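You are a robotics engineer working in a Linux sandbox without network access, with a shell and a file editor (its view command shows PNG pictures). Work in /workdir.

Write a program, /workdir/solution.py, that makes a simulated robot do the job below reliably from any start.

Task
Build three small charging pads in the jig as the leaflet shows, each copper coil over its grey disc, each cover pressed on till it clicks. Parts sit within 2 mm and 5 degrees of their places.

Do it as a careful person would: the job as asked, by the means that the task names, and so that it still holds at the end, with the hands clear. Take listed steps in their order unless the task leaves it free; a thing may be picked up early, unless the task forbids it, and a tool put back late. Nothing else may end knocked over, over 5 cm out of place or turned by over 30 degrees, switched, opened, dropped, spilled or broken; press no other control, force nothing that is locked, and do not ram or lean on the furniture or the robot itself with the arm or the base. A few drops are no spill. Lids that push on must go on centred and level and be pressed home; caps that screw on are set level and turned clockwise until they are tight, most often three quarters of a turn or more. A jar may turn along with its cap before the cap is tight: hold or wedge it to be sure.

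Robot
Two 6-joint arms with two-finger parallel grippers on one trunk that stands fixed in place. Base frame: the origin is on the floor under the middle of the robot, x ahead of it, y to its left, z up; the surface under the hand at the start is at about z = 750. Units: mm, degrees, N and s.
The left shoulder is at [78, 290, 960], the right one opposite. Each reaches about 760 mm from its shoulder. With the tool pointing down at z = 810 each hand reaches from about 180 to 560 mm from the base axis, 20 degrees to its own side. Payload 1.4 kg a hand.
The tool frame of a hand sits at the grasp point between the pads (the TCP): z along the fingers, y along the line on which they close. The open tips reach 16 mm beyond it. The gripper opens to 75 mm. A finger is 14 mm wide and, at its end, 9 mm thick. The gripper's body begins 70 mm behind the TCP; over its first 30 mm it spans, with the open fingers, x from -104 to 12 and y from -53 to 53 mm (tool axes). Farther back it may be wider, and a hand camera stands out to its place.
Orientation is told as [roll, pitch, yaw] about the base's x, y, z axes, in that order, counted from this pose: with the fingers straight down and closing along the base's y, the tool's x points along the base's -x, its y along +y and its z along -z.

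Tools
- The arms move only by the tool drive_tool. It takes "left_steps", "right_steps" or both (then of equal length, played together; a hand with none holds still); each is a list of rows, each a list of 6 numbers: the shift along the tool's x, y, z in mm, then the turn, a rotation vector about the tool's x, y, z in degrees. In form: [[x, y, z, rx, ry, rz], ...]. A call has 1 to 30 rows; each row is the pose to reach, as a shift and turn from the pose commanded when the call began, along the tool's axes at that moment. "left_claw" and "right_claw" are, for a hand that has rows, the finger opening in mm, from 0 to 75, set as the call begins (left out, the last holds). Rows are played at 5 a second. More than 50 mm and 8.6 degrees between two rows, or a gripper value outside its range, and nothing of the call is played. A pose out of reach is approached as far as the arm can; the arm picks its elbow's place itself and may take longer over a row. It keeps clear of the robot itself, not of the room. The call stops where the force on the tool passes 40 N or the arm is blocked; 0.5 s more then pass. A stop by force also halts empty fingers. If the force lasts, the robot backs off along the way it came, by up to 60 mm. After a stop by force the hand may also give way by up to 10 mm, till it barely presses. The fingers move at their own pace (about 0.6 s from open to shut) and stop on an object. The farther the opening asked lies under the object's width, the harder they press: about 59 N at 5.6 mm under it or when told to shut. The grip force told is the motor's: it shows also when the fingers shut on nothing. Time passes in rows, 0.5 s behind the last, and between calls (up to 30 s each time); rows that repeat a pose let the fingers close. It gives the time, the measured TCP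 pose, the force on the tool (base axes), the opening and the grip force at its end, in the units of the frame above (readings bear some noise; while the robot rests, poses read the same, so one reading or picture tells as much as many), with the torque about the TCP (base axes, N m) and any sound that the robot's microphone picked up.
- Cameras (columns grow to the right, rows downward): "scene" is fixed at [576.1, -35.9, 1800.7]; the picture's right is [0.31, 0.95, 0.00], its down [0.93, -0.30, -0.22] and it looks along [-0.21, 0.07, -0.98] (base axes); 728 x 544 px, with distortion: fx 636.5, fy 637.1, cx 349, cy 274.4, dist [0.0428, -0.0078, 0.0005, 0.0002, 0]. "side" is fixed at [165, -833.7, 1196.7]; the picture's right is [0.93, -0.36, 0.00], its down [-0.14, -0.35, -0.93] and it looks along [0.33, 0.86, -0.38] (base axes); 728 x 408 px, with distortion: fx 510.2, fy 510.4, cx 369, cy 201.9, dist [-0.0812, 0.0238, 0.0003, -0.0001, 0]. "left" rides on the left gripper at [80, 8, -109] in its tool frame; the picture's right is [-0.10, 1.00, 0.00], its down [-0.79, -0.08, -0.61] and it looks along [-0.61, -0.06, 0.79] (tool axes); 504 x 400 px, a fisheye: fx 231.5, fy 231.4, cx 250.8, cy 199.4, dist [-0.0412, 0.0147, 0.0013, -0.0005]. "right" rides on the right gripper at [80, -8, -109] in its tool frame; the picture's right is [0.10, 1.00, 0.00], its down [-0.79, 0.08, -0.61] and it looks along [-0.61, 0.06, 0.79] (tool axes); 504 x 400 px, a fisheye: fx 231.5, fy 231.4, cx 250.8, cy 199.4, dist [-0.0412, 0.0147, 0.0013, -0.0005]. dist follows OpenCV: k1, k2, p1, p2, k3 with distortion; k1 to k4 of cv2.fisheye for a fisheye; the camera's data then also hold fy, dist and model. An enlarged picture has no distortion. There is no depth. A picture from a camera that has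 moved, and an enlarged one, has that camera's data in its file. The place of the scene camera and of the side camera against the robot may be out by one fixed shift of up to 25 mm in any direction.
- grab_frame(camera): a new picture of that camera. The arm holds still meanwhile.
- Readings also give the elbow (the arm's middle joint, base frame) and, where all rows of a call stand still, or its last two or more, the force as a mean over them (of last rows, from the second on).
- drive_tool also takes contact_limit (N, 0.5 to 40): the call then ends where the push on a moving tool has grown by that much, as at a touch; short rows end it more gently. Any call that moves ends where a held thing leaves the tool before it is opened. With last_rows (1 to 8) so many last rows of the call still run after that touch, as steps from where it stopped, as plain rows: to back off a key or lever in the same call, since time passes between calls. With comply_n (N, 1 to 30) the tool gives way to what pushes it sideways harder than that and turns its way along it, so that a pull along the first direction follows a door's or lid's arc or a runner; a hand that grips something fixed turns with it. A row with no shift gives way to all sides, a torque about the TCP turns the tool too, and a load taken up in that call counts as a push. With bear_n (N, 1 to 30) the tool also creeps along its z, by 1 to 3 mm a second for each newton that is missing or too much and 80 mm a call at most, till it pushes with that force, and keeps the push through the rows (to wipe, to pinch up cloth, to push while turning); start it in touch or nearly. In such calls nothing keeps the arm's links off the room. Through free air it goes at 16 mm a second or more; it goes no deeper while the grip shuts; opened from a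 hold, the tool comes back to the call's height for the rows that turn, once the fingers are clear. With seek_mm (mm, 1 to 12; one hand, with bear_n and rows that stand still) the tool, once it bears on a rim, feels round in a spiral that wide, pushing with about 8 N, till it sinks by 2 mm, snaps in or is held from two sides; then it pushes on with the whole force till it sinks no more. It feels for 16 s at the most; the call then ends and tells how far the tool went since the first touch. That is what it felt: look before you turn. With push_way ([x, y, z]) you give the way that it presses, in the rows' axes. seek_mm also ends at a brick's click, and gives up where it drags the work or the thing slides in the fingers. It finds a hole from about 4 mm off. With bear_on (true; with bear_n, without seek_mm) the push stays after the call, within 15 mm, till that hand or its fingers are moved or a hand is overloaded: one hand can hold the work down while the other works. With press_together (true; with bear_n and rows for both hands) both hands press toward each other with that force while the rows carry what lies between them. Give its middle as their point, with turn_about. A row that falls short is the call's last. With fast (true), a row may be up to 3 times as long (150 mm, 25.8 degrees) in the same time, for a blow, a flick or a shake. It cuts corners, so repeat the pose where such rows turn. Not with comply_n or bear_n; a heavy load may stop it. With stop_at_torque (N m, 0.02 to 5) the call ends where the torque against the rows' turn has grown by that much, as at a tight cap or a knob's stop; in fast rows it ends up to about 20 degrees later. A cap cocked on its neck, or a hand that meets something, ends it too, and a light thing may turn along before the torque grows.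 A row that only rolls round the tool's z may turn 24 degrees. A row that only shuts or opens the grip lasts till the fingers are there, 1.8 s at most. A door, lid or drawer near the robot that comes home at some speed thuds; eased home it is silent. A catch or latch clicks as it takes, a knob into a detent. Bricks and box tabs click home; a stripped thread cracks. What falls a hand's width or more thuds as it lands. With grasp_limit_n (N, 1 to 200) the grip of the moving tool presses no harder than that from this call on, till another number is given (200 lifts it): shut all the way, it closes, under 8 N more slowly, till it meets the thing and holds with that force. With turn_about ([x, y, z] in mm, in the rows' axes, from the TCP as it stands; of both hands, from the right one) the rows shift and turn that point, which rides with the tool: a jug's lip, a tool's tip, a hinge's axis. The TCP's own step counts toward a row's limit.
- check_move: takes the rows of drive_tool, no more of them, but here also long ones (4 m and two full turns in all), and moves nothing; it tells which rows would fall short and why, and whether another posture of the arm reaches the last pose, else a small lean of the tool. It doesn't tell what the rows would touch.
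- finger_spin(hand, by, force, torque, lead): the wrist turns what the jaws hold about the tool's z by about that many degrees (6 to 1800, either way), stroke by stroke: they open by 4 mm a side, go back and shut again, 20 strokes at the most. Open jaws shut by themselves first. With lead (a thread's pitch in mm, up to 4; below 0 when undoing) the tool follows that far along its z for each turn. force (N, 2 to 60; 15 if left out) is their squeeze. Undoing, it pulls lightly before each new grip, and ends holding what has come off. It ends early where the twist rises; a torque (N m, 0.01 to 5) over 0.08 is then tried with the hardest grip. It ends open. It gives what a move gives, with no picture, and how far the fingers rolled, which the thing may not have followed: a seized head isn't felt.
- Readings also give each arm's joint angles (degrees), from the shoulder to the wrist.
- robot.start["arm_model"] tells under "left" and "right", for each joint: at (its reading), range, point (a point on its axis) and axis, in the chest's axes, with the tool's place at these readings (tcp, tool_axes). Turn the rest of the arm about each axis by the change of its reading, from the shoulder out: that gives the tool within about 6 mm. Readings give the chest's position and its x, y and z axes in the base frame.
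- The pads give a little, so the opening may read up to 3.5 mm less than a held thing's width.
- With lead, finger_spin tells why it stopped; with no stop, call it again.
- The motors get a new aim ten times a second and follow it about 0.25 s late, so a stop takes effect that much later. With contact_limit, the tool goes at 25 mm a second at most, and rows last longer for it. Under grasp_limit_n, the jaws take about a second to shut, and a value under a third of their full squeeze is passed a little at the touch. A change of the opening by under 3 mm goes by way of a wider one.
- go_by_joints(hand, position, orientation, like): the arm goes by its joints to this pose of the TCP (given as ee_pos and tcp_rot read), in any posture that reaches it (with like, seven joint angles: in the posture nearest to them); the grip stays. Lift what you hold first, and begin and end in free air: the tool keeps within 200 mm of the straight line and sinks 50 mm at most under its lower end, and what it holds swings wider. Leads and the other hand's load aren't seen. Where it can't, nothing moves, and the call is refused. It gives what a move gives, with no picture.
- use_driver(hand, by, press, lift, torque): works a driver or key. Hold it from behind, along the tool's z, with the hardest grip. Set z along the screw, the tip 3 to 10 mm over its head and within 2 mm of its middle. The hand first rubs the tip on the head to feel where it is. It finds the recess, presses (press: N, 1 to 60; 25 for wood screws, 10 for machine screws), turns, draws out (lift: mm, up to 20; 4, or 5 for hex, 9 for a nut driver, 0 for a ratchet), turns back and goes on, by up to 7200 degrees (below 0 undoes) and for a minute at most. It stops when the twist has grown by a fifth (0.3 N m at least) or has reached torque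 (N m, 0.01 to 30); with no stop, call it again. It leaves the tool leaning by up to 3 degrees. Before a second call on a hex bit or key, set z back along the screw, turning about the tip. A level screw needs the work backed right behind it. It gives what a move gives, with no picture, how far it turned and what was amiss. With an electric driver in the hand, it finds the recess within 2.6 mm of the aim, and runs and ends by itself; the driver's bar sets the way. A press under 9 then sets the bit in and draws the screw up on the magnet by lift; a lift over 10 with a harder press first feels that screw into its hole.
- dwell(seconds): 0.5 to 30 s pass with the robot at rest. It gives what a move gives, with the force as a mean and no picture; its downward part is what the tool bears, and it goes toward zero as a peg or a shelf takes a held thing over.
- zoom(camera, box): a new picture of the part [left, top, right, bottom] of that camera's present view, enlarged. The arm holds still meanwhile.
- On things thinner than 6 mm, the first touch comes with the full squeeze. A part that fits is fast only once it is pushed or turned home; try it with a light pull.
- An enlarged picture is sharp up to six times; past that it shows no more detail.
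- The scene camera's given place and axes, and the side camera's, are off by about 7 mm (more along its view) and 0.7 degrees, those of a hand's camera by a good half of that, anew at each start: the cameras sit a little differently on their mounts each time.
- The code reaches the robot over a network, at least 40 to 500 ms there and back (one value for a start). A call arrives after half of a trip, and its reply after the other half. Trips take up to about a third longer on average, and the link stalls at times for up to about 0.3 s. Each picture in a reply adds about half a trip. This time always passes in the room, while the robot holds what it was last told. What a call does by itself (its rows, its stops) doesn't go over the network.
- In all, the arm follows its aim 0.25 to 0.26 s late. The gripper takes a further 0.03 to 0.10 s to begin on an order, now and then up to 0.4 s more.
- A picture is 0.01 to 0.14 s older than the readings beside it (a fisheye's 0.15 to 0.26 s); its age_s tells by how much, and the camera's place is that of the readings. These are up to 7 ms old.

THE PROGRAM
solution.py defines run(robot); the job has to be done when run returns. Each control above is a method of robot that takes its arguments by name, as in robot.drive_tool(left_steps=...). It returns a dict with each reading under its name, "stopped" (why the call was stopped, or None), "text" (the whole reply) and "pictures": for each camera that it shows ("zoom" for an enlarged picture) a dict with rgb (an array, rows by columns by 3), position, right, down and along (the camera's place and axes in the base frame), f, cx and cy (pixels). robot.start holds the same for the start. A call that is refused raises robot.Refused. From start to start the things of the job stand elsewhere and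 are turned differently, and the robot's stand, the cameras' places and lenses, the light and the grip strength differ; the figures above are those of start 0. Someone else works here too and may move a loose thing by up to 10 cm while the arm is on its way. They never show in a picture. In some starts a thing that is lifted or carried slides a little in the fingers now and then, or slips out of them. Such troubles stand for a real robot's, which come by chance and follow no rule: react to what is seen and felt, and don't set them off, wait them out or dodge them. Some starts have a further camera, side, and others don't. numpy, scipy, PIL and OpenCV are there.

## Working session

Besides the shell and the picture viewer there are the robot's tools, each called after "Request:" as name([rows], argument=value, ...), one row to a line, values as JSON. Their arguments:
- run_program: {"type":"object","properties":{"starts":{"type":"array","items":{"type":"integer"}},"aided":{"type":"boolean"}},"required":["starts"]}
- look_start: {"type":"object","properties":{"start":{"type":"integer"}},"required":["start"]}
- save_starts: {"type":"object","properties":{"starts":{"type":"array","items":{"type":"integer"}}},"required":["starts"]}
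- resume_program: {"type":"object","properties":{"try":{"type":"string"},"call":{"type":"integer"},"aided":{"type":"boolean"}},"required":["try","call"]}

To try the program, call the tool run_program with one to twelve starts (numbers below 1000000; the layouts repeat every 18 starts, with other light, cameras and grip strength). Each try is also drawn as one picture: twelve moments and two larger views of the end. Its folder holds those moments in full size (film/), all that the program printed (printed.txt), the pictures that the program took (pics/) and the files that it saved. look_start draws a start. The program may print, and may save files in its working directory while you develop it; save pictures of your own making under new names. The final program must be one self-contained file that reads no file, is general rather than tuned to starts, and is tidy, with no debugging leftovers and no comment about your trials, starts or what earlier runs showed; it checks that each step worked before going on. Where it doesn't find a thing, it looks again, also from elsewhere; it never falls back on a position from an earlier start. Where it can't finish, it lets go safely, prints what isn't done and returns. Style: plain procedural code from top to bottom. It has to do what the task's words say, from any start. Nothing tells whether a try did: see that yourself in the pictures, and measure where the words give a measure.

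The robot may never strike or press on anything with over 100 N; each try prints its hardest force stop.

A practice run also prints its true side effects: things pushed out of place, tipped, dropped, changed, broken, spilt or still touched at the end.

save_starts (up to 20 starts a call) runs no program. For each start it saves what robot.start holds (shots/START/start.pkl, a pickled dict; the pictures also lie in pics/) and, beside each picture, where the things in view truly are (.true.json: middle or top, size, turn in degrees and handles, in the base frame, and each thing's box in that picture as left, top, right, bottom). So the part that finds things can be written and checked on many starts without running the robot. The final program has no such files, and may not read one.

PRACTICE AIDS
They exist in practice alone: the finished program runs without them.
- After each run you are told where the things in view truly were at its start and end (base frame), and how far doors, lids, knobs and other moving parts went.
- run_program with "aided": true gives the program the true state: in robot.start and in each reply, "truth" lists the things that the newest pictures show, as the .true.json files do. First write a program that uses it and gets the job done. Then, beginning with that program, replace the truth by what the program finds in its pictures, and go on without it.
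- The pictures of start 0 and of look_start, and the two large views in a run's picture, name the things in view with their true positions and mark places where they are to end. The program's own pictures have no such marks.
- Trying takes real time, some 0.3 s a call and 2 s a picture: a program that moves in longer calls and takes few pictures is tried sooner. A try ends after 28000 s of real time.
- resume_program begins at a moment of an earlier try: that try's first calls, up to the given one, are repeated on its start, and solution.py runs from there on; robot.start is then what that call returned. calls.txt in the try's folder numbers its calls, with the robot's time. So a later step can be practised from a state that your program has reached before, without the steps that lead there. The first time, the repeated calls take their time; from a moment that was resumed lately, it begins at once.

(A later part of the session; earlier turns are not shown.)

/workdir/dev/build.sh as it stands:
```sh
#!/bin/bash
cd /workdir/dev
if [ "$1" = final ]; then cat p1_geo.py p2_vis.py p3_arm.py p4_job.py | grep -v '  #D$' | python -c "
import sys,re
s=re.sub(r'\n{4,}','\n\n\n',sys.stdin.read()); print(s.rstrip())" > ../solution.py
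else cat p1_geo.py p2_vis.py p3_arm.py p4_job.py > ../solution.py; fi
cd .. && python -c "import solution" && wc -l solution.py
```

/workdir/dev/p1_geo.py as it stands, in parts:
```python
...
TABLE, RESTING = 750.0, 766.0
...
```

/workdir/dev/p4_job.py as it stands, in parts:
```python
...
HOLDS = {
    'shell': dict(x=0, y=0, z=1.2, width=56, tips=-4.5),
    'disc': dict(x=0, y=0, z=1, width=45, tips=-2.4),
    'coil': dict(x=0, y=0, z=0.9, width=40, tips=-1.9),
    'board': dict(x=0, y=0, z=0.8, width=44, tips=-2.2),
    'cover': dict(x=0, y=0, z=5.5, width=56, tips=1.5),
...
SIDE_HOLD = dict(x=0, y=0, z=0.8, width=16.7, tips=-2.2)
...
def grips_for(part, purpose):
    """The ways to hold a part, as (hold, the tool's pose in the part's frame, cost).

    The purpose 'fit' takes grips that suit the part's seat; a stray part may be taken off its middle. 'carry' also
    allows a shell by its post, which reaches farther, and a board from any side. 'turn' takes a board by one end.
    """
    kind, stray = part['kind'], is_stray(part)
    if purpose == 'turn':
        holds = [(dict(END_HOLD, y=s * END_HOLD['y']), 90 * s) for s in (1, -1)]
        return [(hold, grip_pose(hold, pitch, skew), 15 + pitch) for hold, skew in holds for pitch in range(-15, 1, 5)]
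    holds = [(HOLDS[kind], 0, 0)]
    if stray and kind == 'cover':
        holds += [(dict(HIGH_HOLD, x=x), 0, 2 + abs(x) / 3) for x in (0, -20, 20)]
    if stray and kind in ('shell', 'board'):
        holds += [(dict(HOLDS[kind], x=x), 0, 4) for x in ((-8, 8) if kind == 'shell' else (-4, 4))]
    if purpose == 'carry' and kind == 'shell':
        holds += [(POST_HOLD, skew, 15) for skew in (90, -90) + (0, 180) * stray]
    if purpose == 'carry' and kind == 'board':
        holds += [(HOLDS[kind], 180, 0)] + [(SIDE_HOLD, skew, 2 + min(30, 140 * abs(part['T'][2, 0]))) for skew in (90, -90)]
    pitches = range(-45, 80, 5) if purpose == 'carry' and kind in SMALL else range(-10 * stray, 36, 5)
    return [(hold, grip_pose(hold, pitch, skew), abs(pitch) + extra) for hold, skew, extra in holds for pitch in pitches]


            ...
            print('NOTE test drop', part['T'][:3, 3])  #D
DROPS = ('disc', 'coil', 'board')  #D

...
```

```bash
cd /workdir/dev; cat p2_vis.py
```

```text
# ---------------------------------------------------------------- matching models to pictures
# A body is a dict with a model, its pose T and sigma, how far T may be off (0 where it is fixed).

def cam_pose(pic):
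    R = np.array([pic['right'], pic['down'], pic['along']], float).T
    return pose(pic['position'], turn(turn_vector(R)))


def pixels(pic, Q):
    """Pixels of points given in the camera's frame."""
    z = np.maximum(Q[..., 2], 1.0)
    return np.stack([pic['cx'] + pic['f'] * Q[..., 0] / z, pic['cy'] + pic['f'] * Q[..., 1] / z], -1)


def sample(img, U):
    U = np.asarray(U, np.float32)
    return cv2.remap(img, U[..., 0].copy(), U[..., 1].copy(), cv2.INTER_LINEAR, borderMode=cv2.BORDER_REPLICATE)


def without_windings(img):
    """The picture with its copper evened out, so that no winding passes for a coil's rim."""
    copper = np.float32(img[..., 0] - img[..., 1] > 0.2 * img[..., 0] + 4)
    copper = cv2.erode(cv2.dilate(copper, np.ones((5, 5))), np.ones((7, 7)))
    even = cv2.GaussianBlur(img * copper[..., None], (0, 0), 3) / (cv2.GaussianBlur(copper, (0, 0), 3)[..., None] + 1e-6)
    return np.where(copper[..., None], even, img)


def slopes(pic):
    if 'slopes' not in pic:
        img = cv2.GaussianBlur(np.sqrt(without_windings(pic['rgb'].astype(np.float32)) + 10) * 20, (0, 0), 0.8)
        pic['slopes'] = cv2.Scharr(img, -1, 1, 0) / 32, cv2.Scharr(img, -1, 0, 1) / 32
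    return pic['slopes']


def hidden(body, eye, P):
    """Which points P lie behind the body's solids as seen from eye."""
    m, back = body['model'], inv(body['T'])
    P, eye = apply(back, P), apply(back, eye)
    V = eye - P
    V /= np.linalg.norm(V, axis=1, keepdims=True)
    to_ball = m['balls'][:, None, :3] - P
    along, radius = (to_ball * V).sum(2), m['balls'][:, 3:]
    passes = (along > -radius) & ((to_ball ** 2).sum(2) - along ** 2 < radius ** 2)
    out = np.zeros(len(P), bool)
    for k in np.flatnonzero(passes.any(1)):
        near, planes = passes[k], m['solids'][k]['planes']
        rate = V[near] @ planes[:, :3].T
        t = (planes[:, 3] - 0.02 - P[near] @ planes[:, :3].T) / np.where(np.abs(rate) < 1e-9, 1e-9, rate)
        ends = np.array([np.where(rate <= -1e-9, t, 0.1).max(1).clip(0.1), np.where(rate > -1e-9, t, 1e9).min(1)])
        blocked = ends[0] < ends[1]
        for x, y, r in m['solids'][k]['holes']:
            blocked &= np.linalg.norm(P[near, :2] + ends[..., None] * V[near, :2] - (x, y), axis=2).max(0) > r
        out[near] |= blocked
    return out


def outline(pic, C, body, others):
    """The body's edge points that show from camera pose C: places, pixels, outward normals, weights, tones."""
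    m = body['model']
    B = inv(C) @ body['T']
    V = inv(B)[:3, 3] - m['P']
    V /= np.linalg.norm(V, axis=1, keepdims=True)
    f1, f2 = (V * m['N1']).sum(1), (V * m['N2']).sum(1)
    crease = (m['N1'] * m['N2']).sum(1) < 0.8
    Q = apply(B, m['P'])
    U = pixels(pic, Q)
    keep = ((f1 * f2 < 0) | (crease & (f1 > 0.08) & (f2 > 0.08))) & (Q[:, 2] > 20) & (m['W'] > 0)
    keep &= (U > 3).all(1) & (U < np.array(pic['rgb'].shape[1::-1]) - 4).all(1) & (Q[:, 2] < pic['f'] * 1.1)
    i = np.flatnonzero(keep)
    P = apply(body['T'], m['P'])
    for other in others:
        if len(i):
            i = i[~hidden(other, C[:3, 3], P[i])]
    T = pixels(pic, Q[i] + 0.1 * m['D'][i] @ B[:3, :3].T) - U[i]
    size = np.linalg.norm(T, axis=1) + 1e-9
    N = np.c_[-T[:, 1], T[:, 0]] / size[:, None]
    rim = (f1 * f2 < 0)[i, None]
    N1, N2 = m['N1'][i], m['N2'][i]
    drop = np.round(N1[:, 2:] - N2[:, 2:])
    out = np.where(rim, N1 + N2, (N2 - N1) * np.where(drop < 0, -1, 1))
    N[((pixels(pic, Q[i] + 0.1 * out @ B[:3, :3].T) - U[i]) * N).sum(1) < 0] *= -1
    return P[i], U[i], N, m['W'][i] * np.minimum(1, size * 10 / 3), np.where(rim, m['tone'][i], np.abs(drop))


def edge_peaks(pic, U, N, tone, reach, keep=4):
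    """Offsets along the normals N of the strongest picture edges near U, and their strengths (0 to 1)."""
    s = np.arange(-reach, reach + 1, dtype=np.float32)
    T = np.c_[N[:, 1], -N[:, 0]]
    X = U[:, None] + s[None, :, None] * N[:, None]
    gx, gy = (sum(sample(g, X + k * T[:, None]) for k in (-1.5, 0, 1.5)) / 3 for g in slopes(pic))
    across = gx * N[:, None, :1] + gy * N[:, None, 1:]
    g = np.sqrt((across ** 2).mean(2))
    wrong = (across * tone[:, None]).sum(2)[:, 1:-1] > 0
    skew = np.sqrt(((gx * T[:, None, :1] + gy * T[:, None, 1:]) ** 2).mean(2))
    a, b, c = g[:, :-2], g[:, 1:-1], g[:, 2:]
    clear = np.maximum(b - 1.5 * skew[:, 1:-1] - 0.5, 0)
    power = np.where((b > a) & (b >= c) & ~wrong, clear / (clear + 4), 0)
    at = s[1:-1] + 0.5 * (a - c) / np.minimum(a - 2 * b + c, -1e-6) * (power > 0)
    best = np.argsort(-power * np.exp(-0.3 * (s[1:-1] / reach) ** 2), 1)[:, :keep]
    return np.take_along_axis(at, best, 1), np.take_along_axis(power, best, 1)


def fit(pics, C, cam_sigma, bodies, widths, guess=None, hiders=()):
    """Moves the camera pose C and copies of the bodies till their edges lie on the picture's edges.

    A body marked held rides with the camera, and one may bring its own pics. Returns the camera pose and the
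    copies, each with seen (how much edge is in view), match (0 to 1) and left (the sigma that remains).
    """
    start, bodies, C0 = bodies, [dict(b, seen=0.0, match=0.0, left=b['sigma']) for b in bodies], C
    sigma = np.concatenate([cam_sigma] + [b['sigma'] for b in bodies]).astype(float)
    free = np.flatnonzero(sigma > 0)
    x, left = np.zeros(len(sigma)), np.zeros(len(sigma))
    if guess:
        bodies = [dict(b, T=other['T']) for b, other in zip(bodies, guess)]
        x[6:] = np.concatenate([gap(a['T'], b['T']) for a, b in zip(start, bodies)]) * (sigma[6:] > 0)
    for width in widths:
        rows = []
        for k, b, view in [(k, b, view) for k, b in enumerate(bodies) for view in b.get('pics', pics)]:
            P, U, N, weight, tone = outline(view, C, b, [*bodies, *hiders])
            if len(P):
                Q = apply(inv(C), P)
                G = np.c_[N, -(N * Q[:, :2]).sum(1) / Q[:, 2]] * (view['f'] / Q[:, 2:]) @ C[:3, :3].T
                J = np.zeros((len(P), len(sigma)))
                J[:, 6 + 6 * k:12 + 6 * k] = np.c_[G, np.radians(np.cross(P - b['T'][:3, 3], G))]
                if not b.get('held'):
                    J[:, :6] = -np.c_[G, np.radians(np.cross(P - C[:3, 3], G))]
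                at, power = edge_peaks(view, U, N, tone, int(2.5 * width + 2))
                rows.append((J[:, free], at, power, weight, np.full(len(P), k)))
        if not rows:
            break
        J, at, power, weight, owner = (np.concatenate(r) for r in zip(*rows))
        d = np.zeros(len(free))
        for w in np.geomspace(width, max(0.8, width / 2), 6):
            pull = power * np.exp(-0.5 * ((at - (J @ d)[:, None]) / w) ** 2)
            trust = weight * pull.sum(1) / (pull.sum(1) + 0.3) / (3 * w * w)
            aim = (pull * at).sum(1) / (pull.sum(1) + 1e-9)
            H = (J.T * trust) @ J + np.diag(sigma[free] ** -2.0)
            d = np.linalg.solve(H, J.T @ (trust * aim) - x[free] / sigma[free] ** 2)
        x[free] += d
        left[free] = np.sqrt(np.diag(np.linalg.inv(H)))
        C = nudged(C0, x[:6])
        hit = (power * np.exp(-0.5 * ((at - (J @ d)[:, None]) / 1.2) ** 2)).max(1)
        for k, b in enumerate(bodies):
            own = slice(6 + 6 * k, 12 + 6 * k)
            b['T'] = (C @ inv(C0) if b.get('held') else np.eye(4)) @ nudged(start[k]['T'], x[own])
            b['left'] = left[own].copy()
            b['seen'] = weight[owner == k].sum()
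            b['match'] = (weight * hit)[owner == k].sum() / (b['seen'] + 1e-9)
    return C, bodies


def overall_match(bodies):
    bodies = [b for b in bodies if not b.get('held')]
    return sum(b['match'] * b['seen'] for b in bodies) / (sum(b['seen'] for b in bodies) + 10)


def edge_maps(pic, cell):
    """Edge strength on a grid of cell pixels: 16 directions in which the picture darkens, then 8 of either sign."""
    if ('maps', cell) not in pic:
        gx, gy = (g @ np.float32([0.7, 0.15, 0.15]) for g in slopes(pic))
        size = np.hypot(gx, gy) + 1e-6
        g = np.maximum(size - 1, 0)
        g /= g + 5
        maps = []
        for a in np.arange(16) * np.pi / 8:
            along = np.maximum(-(gx * np.float32(np.cos(a)) + gy * np.float32(np.sin(a))) / size, 0)
            maps.append(cv2.dilate(g * along ** 12, np.ones((cell + 1, cell + 1), np.uint8)))
        maps += [np.maximum(maps[k], maps[k + 8]) for k in range(8)]
        maps = np.array([cv2.GaussianBlur(m, (0, 0), 0.5 * cell)[::cell, ::cell] for m in maps])
        pic['maps', cell] = maps - maps.mean((1, 2), keepdims=True)
    return pic['maps', cell]


def probes(pic, C, bodies, others, count):
    """An even choice of the edge points that show, and the edge map that belongs to each."""
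    P, _, N, W, tone = (np.concatenate(r) for r in zip(*(outline(pic, C, b, others) for b in bodies)))
    if len(P) == 0:
        return P, np.zeros(0, int)
    pick = np.unique(np.searchsorted(np.cumsum(W), np.linspace(0, W.sum() * 0.999, count)))
    bins = np.round(np.arctan2(N[:, 1], N[:, 0]) * 8 / np.pi).astype(int)
    return P[pick], np.where(tone[:, 0] == 0, 16 + bins % 8, (bins + 8 * (tone[:, 0] < 0)) % 16)[pick]


def best_shifts(pic, cell, U, bins, reach):
    """Shifts in pixels, up to reach, at which the points U fall on edges, as (score, shift)."""
    maps = edge_maps(pic, cell)
    ru, rv = np.ceil(np.array(reach) / cell).astype(int)
    score = np.zeros((2 * rv + 1, 2 * ru + 1), np.float32)
    for k, (u, v) in zip(bins, np.round(U / cell).astype(int) - (ru, rv)):
        patch = maps[k, max(v, 0):max(v + 2 * rv + 1, 0), max(u, 0):max(u + 2 * ru + 1, 0)]
        score[max(-v, 0):, max(-u, 0):][:patch.shape[0], :patch.shape[1]] += patch
    top = (score == cv2.dilate(score, np.ones((3, 3), np.uint8))) & (score > max(0.55 * score.max(), 0))
    return [(score[v, u] / len(U), np.array([u - ru, v - rv]) * cell) for v, u in zip(*np.nonzero(top))]


def distinct(found, apart, count):
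    """The best few of (score, place, value) whose places differ."""
    kept = []
    for item in sorted(found, key=lambda f: -f[0]):
        if len(kept) < count and all(np.abs(item[1] - other[1]).sum() > apart for other in kept):
            kept.append(item)
    return [value for _, _, value in kept]


def likely_cameras(pic, C, bodies, degrees, count=3):
    """Camera poses within about so many degrees of C from which the bodies' edges fall on the picture's."""
    P, bins = probes(pic, C, [b for b in bodies if not b.get('held')], bodies, 350)
    if len(P) < 10:
        return []
    mid = P[np.argsort(np.linalg.norm(P - C[:3, 3], axis=1))[:len(P) * 2 // 3]].mean(0)
    ray = mid - C[:3, 3]
    reach = np.radians(degrees) * pic['f'] * 1.2
    steps = np.linspace(-1, 1, 3 if degrees < 9 else 5) * degrees
    found = []
    for roll, closer in itertools.product(0.5 * steps, 0.008 * steps):
        K = nudged(C, np.r_[closer * ray, roll * ray / np.linalg.norm(ray)])
        for score, shift in best_shifts(pic, 4, pixels(pic, apply(inv(K), P)), bins, (reach, reach)):
            found.append((score, shift, (K, shift)))
    out = []
    for K, shift in distinct(found, 5, count):
        q = apply(inv(K), mid)
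        way = K[:3, :2] @ shift * q[2] / pic['f']
        swing = np.cross(mid + way - K[:3, 3], mid - K[:3, 3]) / (q @ q)
        out.append(nudged(K, np.r_[-0.5 * way, 0.5 * np.degrees(swing)]))
    return out


def refit(pics, C, body, hiders, starts=(), reach=0, allowed=None, count=5, level=UP):
    """Fits of one body, best first: from where it is taken to be and from places around the poses starts.

    These places lie up to reach away, across the direction level. Poses seen edge-on or not allowed are left out.
    """
    def sound(T):
        ray = C[:3, 3] - T[:3, 3]
        return ray @ T[:3, 2] > 0.22 * np.linalg.norm(ray) and (not allowed or allowed(T))

    pic, found = pics[0], []
    for T in starts:
        moved, q = dict(body, T=T), apply(inv(C), T[:3, 3])
        P, bins = probes(pic, C, [moved], hiders + [moved], 150)
        if len(P) > 20:
            for score, shift in best_shifts(pic, 2, pixels(pic, apply(inv(C), P)), bins, [reach * pic['f'] / q[2]] * 2):
                ray = C[:3, :3] @ (q + np.r_[shift * q[2] / pic['f'], 0])
                place = pose(C[:3, 3] + ray * ((T[:3, 3] - C[:3, 3]) @ level) / (ray @ level), T[:3, :3])
                if sound(place):
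                    found.append((score, np.r_[place[:3, 3], 12 * T[:3, :2].ravel()], place))
    fits = [fit(pics, C, np.zeros(6), [dict(body, T=T)], (6, 4, 2.5, 1.5, 1, 1), hiders=hiders)[1][0]
            for T in [body['T']] + distinct(found, 3, count)]
    for b in fits:
        b['score'] = b['match'] * b['seen'] / (b['seen'] + 10) + 0.03 * (b is fits[0])
    return sorted((b for b in fits if sound(b['T'])), key=lambda b: -b['score'])


# ---------------------------------------------------------------- the view from above

AREA_X, AREA_Y, SCALE = (190, 750), (-540, 540), 1.5
TRAY_SIGMA, PART_SIGMA, STRAY_SIGMA = (2, 2, 0, 0, 0, 0.4), (2, 2, 0, 0, 0, 1.0), (3, 3, 3, 6, 6, 4.0)


def overhead(robot):
    """One straight-down picture of the work area, put together from enlarged views of the scene camera."""
    scene = robot.start['pictures']['scene']
    eye, size = np.array(scene['position'], float), np.array(scene['rgb'].shape[1::-1])
    top = dict(position=eye, right=(0, 1, 0), down=(1, 0, 0), along=(0, 0, -1), f=SCALE * (eye[2] - RESTING),
               cx=SCALE * (eye[1] - AREA_Y[0]), cy=SCALE * (eye[0] - AREA_X[0]))
    x, y = np.meshgrid(np.arange(*AREA_X, 1 / SCALE), np.arange(*AREA_Y, 1 / SCALE), indexing='ij')
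    P = np.stack([x, y, np.full_like(x, RESTING)], -1)
    total, weight = np.zeros(P.shape, np.float32), np.full(x.shape + (1,), 1e-6, np.float32)
    for strip in np.array_split(P[::20, ::20], 2, 0):
        for patch in np.array_split(strip, 3, 1):
            U = pixels(scene, apply(inv(cam_pose(scene)), patch.reshape(-1, 3)))
            half = np.minimum((np.ptp(U, axis=0) + 24) / size, 1).max() * size / 2
            mid = np.clip((U.min(0) + U.max(0)) / 2, half, size - half)
            pic = robot.zoom(camera='scene', box=np.r_[mid - half, mid + half].tolist())['pictures']['zoom']
            U = pixels(pic, apply(inv(cam_pose(pic)), P))
            inside = np.minimum(U, np.array(pic['rgb'].shape[1::-1]) - 1 - U).min(2, keepdims=True).clip(0) ** 3
            total += sample(pic['rgb'], U) * inside
            weight += inside
    return dict(top, rgb=(total / weight).astype(np.uint8))


def likely_poses(top, C, stock, yaws, count, z=RESTING):
    """Where on the table a group of (kind, pose in the group) may lie, best first."""
    x, found = np.mean(AREA_X), []
    for y, yaw in itertools.product((-300, 0, 300), yaws):
        bodies = [dict(model=MODELS[kind], T=flat(x, y, z, yaw) @ T) for kind, T in stock]
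        P, bins = probes(top, C, bodies, bodies, 60 + 60 * min(len(stock), 4))
        reach = np.array([170, np.ptp(AREA_X) / 2]) * SCALE
        for score, shift in best_shifts(top, 3, pixels(top, apply(inv(C), P)), bins, reach):
            way = C[:3, :2] @ shift * (C[2, 3] - z) / top['f']
            found.append((score, way + (x, y, 0), flat(*(way + (x, y, z)), yaw)))
    return distinct(found, 12, count)


def find_fixture(top, C, kind, stock, known):
    """The best fit of a fixture and its parts, away from the known bodies: the camera's pose and the new bodies."""
    group = [(kind, np.eye(4))] + stock
    yaws = np.arange(-20, 21, 2) if 'rack' in kind else np.arange(-9, 10, 1.5)
    fits = []
    places = [T for T in likely_poses(top, C, group, yaws, 8) if all(np.linalg.norm((b['T'] - T)[:2, 3]) > 60 for b in known)]
    for T in places[:3]:
        bodies = [dict(kind=k, model=MODELS[k], T=T @ slot, sigma=np.zeros(6)) for k, slot in group]
        K, bodies = fit([top], C, (10, 10, 2 if known else 20, 0, 0, 2), bodies, (6, 4, 3, 2, 1))
        level = raised(C, K[2, 3] - C[2, 3])
        fits.append((level, [dict(b, T=level @ inv(K) @ b['T']) for b in bodies]))
    return max(fits, key=lambda f: overall_match(f[1]), default=(C, []))


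def colours(pic, C, T, P):
    """The colours that the picture shows at the points P of a thing at T."""
    return np.log(sample(pic['rgb'], pixels(pic, apply(inv(C) @ T, P))[None])[0] + 25.0)


def inner_colours(pic, C, kind, T):
    return colours(pic, C, T, MODELS[kind]['P'][::3] * (0.72, 0.72, 1))


def likeness(pic, C, part, T):
    """How well the colours within the part's outline at T suit those it had on its tray, from 0 to 1."""
    return np.exp(-(np.median(np.abs(inner_colours(pic, C, part['kind'], T) - part['colours']), axis=0).max() / 0.6) ** 2)


def is_overturned(part):
    return part['model'] is not MODELS[part['kind']]


def shows_its_side(pic, C, part):
    """Whether the picture suits the side that a board is taken to show: its back is plain and its face is not."""
    shades = colours(pic, C, part['T'], list(itertools.product(range(-5, 6), range(-8, 9), [1.4])))
    return part['kind'] != 'board' or (np.ptp(np.percentile(shades, (8, 92), axis=0), axis=0).max() < 0.3) == is_overturned(part)


def refit_part(pics, C, part, *search):
    """Fits of a loose part as refit gives them; those of a board with either side up."""
    sides = [part['kind']] + ['overturned board'] * (part['kind'] == 'board')
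    fits = [b for side in sides for b in refit(pics, C, dict(part, model=MODELS[side]), *search)]
    return sorted((b for b in fits if shows_its_side(pics[0], C, b)), key=lambda b: -b['score'])


def from_above(top, first, C, part, allowed, reach):
    """Places at any turn, within reach of where the part last was, that show its shape and colour, best first.

    Except on its tray's own places, the picture there must differ from the first one.
    """
    yaws, tilts = ([0], [25, 42]) if part['kind'] in ROUND else (range(0, 360, 8), [])
    starts = [S for yaw in yaws for S in tilted(flat(*part['T'][:2, 3], TABLE + 12, yaw), tilts)]
    slots = np.array([(part['tray']['T'] @ slot)[:2, 3] for kind, slot in part['tray']['slots'] if kind == part['kind']])

    def likely(T):
        now, before = (inner_colours(pic, C, part['kind'], T) for pic in (top, first))
        changed = np.median(np.abs(now - before).max(1)) > 0.12 or np.linalg.norm(slots - T[:2, 3], axis=1).min() < 14
        return changed and allowed(T) and likeness(top, C, part, T) > 0.3

    fits = refit_part([top], C, dict(part, sigma=np.array(STRAY_SIGMA)), [], starts, reach, likely, 16)
    found = [(b['score'] * likeness(top, C, part, b['T']), b['T'][:2, 3], b['T']) for b in fits]
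    print('  above', [('%.2f %.2f' % (b['score'], likeness(top, C, part, b['T'])) + ' back' * is_overturned(b), b['T'][:2, 3].round().tolist(), round(tilt_of(b['T']))) for b in distinct([(f[0], f[1], b) for f, b in zip(found, fits)], 20, 4)])  #D
    return distinct([f for f in found if f[0] > 0.2], 20, 3)


def survey(top):
    """The fixtures and parts as bodies, and the scene camera's pose; no bodies where a fixture is not found."""
    C, bodies = cam_pose(top), []
    pickle.dump({k: v for k, v in top.items() if isinstance(k, str)}, open('top.pkl', 'wb'))  #D
    for kind, stock in STOCK:
        C, group = find_fixture(top, C, kind, stock, bodies)
        print('survey', kind, '%.2f' % overall_match(group), group[0]['T'][:3, 3], '%.1f' % yaw_of(group[0]['T']), C[:3, 3], np.array([b['match'] for b in group]))  #D
        if overall_match(group) < 0.25:
            return [], C
        group[0]['slots'] = stock
        group[0]['T'] = raised(group[0]['T'], 2 * (kind == 'jig'))
        group[0]['sigma'] = np.zeros(6) if kind == 'jig' else np.array(TRAY_SIGMA)
        for part in group[1:]:
            part.update(sigma=np.array(PART_SIGMA), tray=group[0], stocked=True, colours=inner_colours(top, C, part['kind'], part['T']))
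        bodies += group
    return bodies, C


def follow_tray(top, C, tray, bodies):
    """Moves a tray and the parts still on it in the map, if the picture shows it somewhere else."""
    group = [tray] + [b for b in bodies if b.get('tray') is tray and b['stocked']]
    stock = [(b['kind'], inv(tray['T']) @ b['T']) for b in group[1:]]
    found = find_fixture(top, C, tray['kind'], stock, [b for b in bodies if 'slots' in b and b is not tray])[1]
    if overall_match(found) > 0.35:
        d = gap(tray['T'], found[0]['T'])
        print('  tray', tray['kind'], '%.2f' % overall_match(found), d)  #D
        if 5 < np.hypot(d[0], d[1]) + 2 * abs(d[5]) < 200:
            for old, new in zip(group, found):
                old['T'] = flat(*new['T'][:2, 3], old['T'][2, 3], yaw_of(new['T']))
                old['sigma'] = np.array(TRAY_SIGMA if old is tray else PART_SIGMA)
```

```bash
cd /workdir/dev; cat ed.py; python - <<'E'
s=open('p4_job.py').read()
old="""        holds += [(HOLDS[kind], 180, 0)] + [(SIDE_HOLD, skew, 2 + min(30, 140 * abs(part['T'][2, 0]))) for skew in (90, -90)]
"""
new="""        rolled, on_supports = abs(part['T'][2, 0]), abs(part['T'][2, 3] - RESTING) < 3
        holds += [(HOLDS[kind], 180, 0)] + [(SIDE_HOLD, skew, 2 + min(30, 140 * rolled + 30 * on_supports)) for skew in (90, -90)]
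"""
assert old in s
s=s.replace(old,new).replace("DROPS = ('disc', 'coil', 'board')  #D","DROPS = ()  #D")
open('p4_job.py','w').write(s)
E
./build.sh; cat p1_geo.py
```

```text
def sub(f,a,b):
    f='/workdir/dev/'+f; s=open(f).read(); assert s.count(a)>=1,(f,a); open(f,'w').write(s.replace(a,b))
def between(f,a,b,new):
    f='/workdir/dev/'+f; s=open(f).read(); i=s.index(a); j=s.index(b,i+1) if b else len(s); open(f,'w').write(s[:i]+new+s[j:])
1830 solution.py
"""Builds three charging pads in the jig: shells, ferrite discs, coils, circuit boards, then covers.

The scene camera gives a map of the table. The hand cameras match edge models of the things against their
pictures, which tells where the hand truly is and how a part sits in it. Units are mm, degrees and N.
"""
import itertools
import time
import pickle  #D

import cv2
import numpy as np

np.set_printoptions(precision=2, suppress=True, linewidth=220)  #D
say = print  #D
def print(*a): say(*a, file=open('log.txt', 'a'))  #D
# ---------------------------------------------------------------- poses

UP = np.array([0.0, 0.0, 1.0])
POINTING_DOWN = np.diag([-1.0, 1.0, -1.0])


def pose(p=(0, 0, 0), R=None):
    T = np.eye(4)
    T[:3, 3] = p
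    if R is not None:
        T[:3, :3] = R
    return T


def turn(v):
    """Rotation matrix of a rotation vector in degrees."""
    return cv2.Rodrigues(np.radians(np.asarray(v, float)))[0]


def turn_vector(R):
    return np.degrees(cv2.Rodrigues(np.ascontiguousarray(R))[0].ravel())


def flat(x, y, z, yaw=0):
    return pose((x, y, z), turn((0, 0, yaw)))


def inv(T):
    return pose(-T[:3, :3].T @ T[:3, 3], T[:3, :3].T)


def apply(T, P):
    return np.asarray(P, float) @ T[:3, :3].T + T[:3, 3]


def gap(A, B):
    """Shift and turn from pose A to pose B, in the axes both are given in."""
    return np.concatenate([B[:3, 3] - A[:3, 3], turn_vector(B[:3, :3] @ A[:3, :3].T)])


def nudged(T, d):
    return pose(T[:3, 3] + d[:3], turn(d[3:]) @ T[:3, :3])


def raised(T, height):
    return pose(T[:3, 3] + height * UP, T[:3, :3])


def yaw_of(T):
    return np.degrees(np.arctan2(T[1, 0], T[0, 0]))


def tilt_of(T):
    return np.degrees(np.arccos(np.clip(T[2, 2], -1, 1)))


def tilted(T, tilts):
    """The pose T and copies of it tipped all round by each of the angles tilts."""
    ways = [(tilt, a) for tilt in tilts for a in np.radians(range(0, 360, 90 if tilt < 15 else 45))]
    return [T] + [nudged(T, tilt * np.array([0, 0, 0, np.cos(a), np.sin(a), 0])) for tilt, a in ways]


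def tool_axes(angles):
    """The tool's axes for the robot's [roll, pitch, yaw]."""
    roll, pitch, yaw = angles
    return turn((0, 0, yaw)) @ turn((0, pitch, 0)) @ turn((roll, 0, 0)) @ POINTING_DOWN


def tool_angles(T):
    R = T[:3, :3] @ POINTING_DOWN
    return np.degrees([np.arctan2(R[2, 1], R[2, 2]), -np.arcsin(R[2, 0]), np.arctan2(R[1, 0], R[0, 0])])


# ---------------------------------------------------------------- edge models

ANY, DARK, LIGHT, REDDER = (0, 0, 0), (-1, -1, -1), (1, 1, 1), (1, 0, 0)


def ring(r, z, x=0.0, y=0.0, n=32):
    a = np.arange(n) * 2 * np.pi / n
    return np.c_[x + r * np.cos(a), y + r * np.sin(a), np.full(n, z)]


def rounded(hx, hy, r, z, n=3):
    out = []
    for k, (sx, sy) in enumerate(((1, 1), (-1, 1), (-1, -1), (1, -1))):
        a = (k + np.arange(n + 1) / n) * np.pi / 2
        out.append(np.c_[sx * (hx - r) + r * np.cos(a), sy * (hy - r) + r * np.sin(a), np.full(n + 1, z)])
    return np.vstack(out)


def square(x0, x1, y0, y1, z):
    y0, y1 = sorted((y0, y1))
    return np.array([[x0, y0, z], [x1, y0, z], [x1, y1, z], [x0, y1, z]], float)


def solid(*rings, weight=1.0, tone=ANY, foot=True, holes=()):
    """A convex body through stacked rings of equally many corners, with upright holes (x, y, radius).

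    tone is the colour it is expected to have over its background; foot tells whether its lowest edge shows.
    """
    V = np.array(rings)
    n = V.shape[1]
    side = np.cross(np.roll(V[1:], -1, 1) - V[:-1], V[1:] - np.roll(V[:-1], -1, 1))
    side /= np.linalg.norm(side, axis=2, keepdims=True)
    up = np.tile(UP, (1, n, 1))
    faces = np.concatenate([-up, side, up])
    around = np.concatenate([V, np.roll(V, -1, 1), faces[:-1], faces[1:]], 2)[0 if foot else 1:]
    upright = np.concatenate([V[:-1], V[1:], side, np.roll(side, 1, 1)], 2)
    planes = np.r_[np.c_[side.reshape(-1, 3), (side * V[:-1]).sum(2).ravel()],
                   [[0, 0, -1, -V[0, 0, 2]], [0, 0, 1, V[-1, 0, 2]]]]
    mid = V.mean((0, 1))
    return dict(edges=np.r_[around.reshape(-1, 12), upright.reshape(-1, 12)], planes=planes, weight=weight,
                tone=tone, ball=np.r_[mid, np.linalg.norm(V - mid, axis=2).max()], holes=holes)


def bore(x, y, r, z):
    """The two rims of a hole through a plate of thickness z."""
    edges = []
    for height, face in ((0, -UP), (z, UP)):
        loop = ring(r, height, x, y, 20)
        inward = np.cross(UP, np.roll(loop, -1, 0) - loop)
        edges.append(np.c_[loop, np.roll(loop, -1, 0), inward / np.linalg.norm(inward[0]), np.tile(face, (20, 1))])
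    return dict(edges=np.vstack(edges), weight=1.0, tone=ANY)


def plate(*rings, holes, **looks):
    return [solid(*rings, holes=holes, **looks)] + [bore(*hole, rings[-1][0, 2]) for hole in holes]


def block(x0, x1, y0, y1, z0, z1, **looks):
    return solid(square(x0, x1, y0, y1, z0), square(x0, x1, y0, y1, z1), **looks)


def post(r, z0, z1, chamfer, x, y, **looks):
    return solid(ring(r, z0, x, y, 16), ring(r, z1 - 1, x, y, 16), ring(r - chamfer, z1, x, y, 16), **looks)


def mark(loop, tone=ANY):
    """An outline on a top face."""
    out = 0.001 * np.cross(np.roll(loop, -1, 0) - loop, UP)
    return dict(edges=np.c_[loop, np.roll(loop, -1, 0), out + UP, out - UP], weight=1.0, tone=tone)


def contour(points, outward):
    """A dark silhouette line of a finger as the hand's camera sees it."""
    P = np.array(points, float)
    facing, out = np.tile([0.6, 0, -0.8], (len(P) - 1, 1)), 0.001 * np.array(outward)
    return dict(edges=np.c_[P[:-1], P[1:], out + facing, out - facing], weight=1.0, tone=DARK)


def model(pieces, step=1.5, unseen=()):
    """Points along the pieces' edges, with direction, both face normals, weight and tone.

    unseen are boxes that the fingers must keep clear of but the pictures are not matched to.
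    """
    E = np.vstack([p['edges'] for p in pieces])
    W = np.concatenate([np.full(len(p['edges']), p['weight']) for p in pieces])
    tone = np.vstack([np.tile(p['tone'], (len(p['edges']), 1)) for p in pieces])
    D = E[:, 3:6] - E[:, :3]
    L = np.linalg.norm(D, axis=1)
    n = np.maximum(1, np.round(L / step).astype(int))
    k = np.repeat(np.arange(len(E)), n)
    t = np.concatenate([(np.arange(i) + 0.5) / i for i in n])
    solids = [p for p in pieces if 'planes' in p]
    return dict(P=E[k, :3] + t[:, None] * D[k], D=(D / L[:, None])[k], N1=E[k, 6:9], N2=E[k, 9:12],
                W=(W * np.minimum(1, L / step))[k], tone=tone[k],
                solids=solids, balls=np.array([p['ball'] for p in solids]).reshape(-1, 4),
                bulk=[p['planes'] for p in solids + [block(*box) for box in unseen]])


# ---------------------------------------------------------------- the things
# A part's frame lies in the middle of its underside, with x along a pad's length and the tab at -x.
# A tray's frame lies at the height on which its parts rest.

TABLE, RESTING = 750.0, 766.0
FLOOR, POST_X, PINS_X, PEGS_X = 3.9, 10.45, -24.55, 30.1
NESTS = (100, 0, -100)
ROUND, SMALL = ('disc', 'coil'), ('disc', 'coil', 'board')
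FINGERTIP = np.array([[7.0, 0, 17.2], [-4.9, 0, 17.2]])


def wall(sides, chamfers):
    sides = np.array(sides, float)
    return solid(square(*sides, -9.9), square(*sides, 3.1), square(*sides + 1.35 * np.array(chamfers), 4.7))


def nest(y):
    pieces = [block(-35.6, 35.6, y - 20.7, y + 20.7, -9.9, 0), wall((39.35, 43.4, y - 22, y + 22), (1, 0, 0, 0))]
    for s in (1, -1):
        pieces.append(wall((-43.4, -39.35, y + 7 * s, y + 22 * s), (0, -1, 0, 0)))
        pieces += [wall((x, x + 14, y + 28.45 * s, y + 32.4 * s), (0, 0, s, 0)) for x in (-36, 22)]
    return pieces


def peg(y):
    return [post(4.05, 0, 6.1, 1, PEGS_X, y, foot=False),
            solid(ring(10.95, -10.4, PEGS_X, y, 16), ring(10.95, 0, PEGS_X, y, 16), weight=0.4)]


def rack(rails):
    return model([mark(square(-140, 140, -52.6, 52.6, -10.9), REDDER)], 2,
                 [(-140, 140, -52.6, 52.6, -16, -11)] + [(*rail, -11, 0) for rail in rails])


def washer(profile, hole):
    return plate(*(ring(r, z, n=48) for r, z in profile), holes=[(0, 0, hole)])


def finger_bulk(s):
    rings = [square(x, 7.8, 0, s * t, z) for x, t, z in ((-52, 27, -66), (-24, 7.5, -10), (-5, 2.5, 16))]
    return [solid(rings[0], rings[1], weight=0), solid(rings[1], rings[2], weight=0)]


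def finger_outline(s):
    return [contour([(7, 0, 16), (-4.9, 0, 15.6), (-24, 0, -10), (-31.8, 0, -25)], (0, -s, 0)),
            contour([(7, 0, 16), (7, 1.2 * s, 16)], (0.6, 0, 0.8)),
            contour([(7.8, 3.1 * s, 13), (7.8, 7.5 * s, -12), (7.8, 14.9 * s, -30)], (0, s, 0))]


BARE_BOARD = plate(*(square(-8.35, 8.35, -21.95, 21.95, z) for z in (0, 1.4)), holes=[(0, 14.05, 2), (0, -14.05, 3)])
MODELS = {
    'jig': model([mark(square(-55.5, 55.05, -154.35, 154.35, -9.9), REDDER)] + sum(map(nest, NESTS), []), 2,
                 [(-55, 55, -154, 154, -18, -12)]),
    'peg board': model([mark(square(-64.8, 64.8, -224.85, 224.85, -10.4), REDDER)] + sum(map(peg, range(-190, 191, 76)), []), 2,
                       [(-65, 65, -225, 225, -16, -11)] + [(-54, -41, y - 12, y + 12, -11, 0) for y in NESTS]),
    'shell rack': rack([(x - 20, x + 20, y - 3.5, y + 3.5) for x in (-100, 0, 100) for y in (-22.5, 22.5)]),
    'cover rack': rack([(x + s - 3, x + s + 3, -47, 47) for x in (-100, 0, 100) for s in (-13, 13)]),
    'shell': model([solid(rounded(38.9, 28.05, 9, 0), rounded(38.9, 28.05, 9, 2.55), tone=DARK),
                    mark(rounded(36.5, 25.55, 6.75, 3), LIGHT), block(-50.85, -38.9, -4.95, 4.95, 0, 2.6, tone=DARK),
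                    mark(square(-50.4, -42.9, 0.75, 3.1, 2.63), LIGHT), mark(square(-50.4, -42.9, -3.1, -0.75, 2.63), LIGHT),
                    post(4.35, FLOOR, 9.9, 0.95, POST_X, 0, tone=DARK), post(1.4, FLOOR, 9.35, 1, PINS_X, 14, tone=DARK),
                    post(2.4, FLOOR, 9.35, 1, PINS_X, -14, tone=DARK)]),
    'disc': model(washer([(21.93, 0), (22.57, 0.46), (22.57, 1.55), (21.93, 2.01)], 5.35)),
    'coil': model(washer([(19.62, 0), (20.03, 0.87), (19.62, 1.73)], 5.1) + [mark(ring(8.6, 1.76, n=24), LIGHT)]),
    'board': model(BARE_BOARD + [block(-8.1, -3.9, -5.5, 5.5, 1.43, 4.3, tone=REDDER), block(-2, 6, 0, 8, 1.43, 2.8, tone=DARK)], 1),
    'overturned board': model(BARE_BOARD + [block(3.9, 8.1, -5.5, 5.5, -2.9, -0.03, weight=0.3)], 1),
    'cover': model([solid(rounded(39.1, 27.9, 8.8, 0), rounded(39.1, 27.9, 8.8, 8.4), rounded(38.85, 27.65, 8.55, 9.8)),
                    mark(rounded(34.05, 23, 4.85, 9.83), DARK)]),
}
FINGER_BULKS = {s: model(finger_bulk(s), 50) for s in (1, -1)}
PALM = model([block(-104, 12, -53, 53, -100, -65, weight=0)], 50)
FINGER_OUTLINES = {s: model(finger_outline(s), 1) for s in (1, -1)}

# What each fixture looks like, and the parts it is stocked with.
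STOCK = [
    ('peg board', [('disc', flat(PEGS_X, y, 0)) for y in (190, 114, 38)]
     + [('coil', flat(PEGS_X, y, 0)) for y in (-190, -114, -38)] + [('board', flat(-47.4, y, 0)) for y in NESTS]),
    ('jig', []),
    ('cover rack', [('cover', flat(x, 0, 0, 90)) for x in (-100, 0, 100)]),
    ('shell rack', [('shell', flat(x, 0, 0, 90)) for x in (-100, 0, 100)]),
]
```

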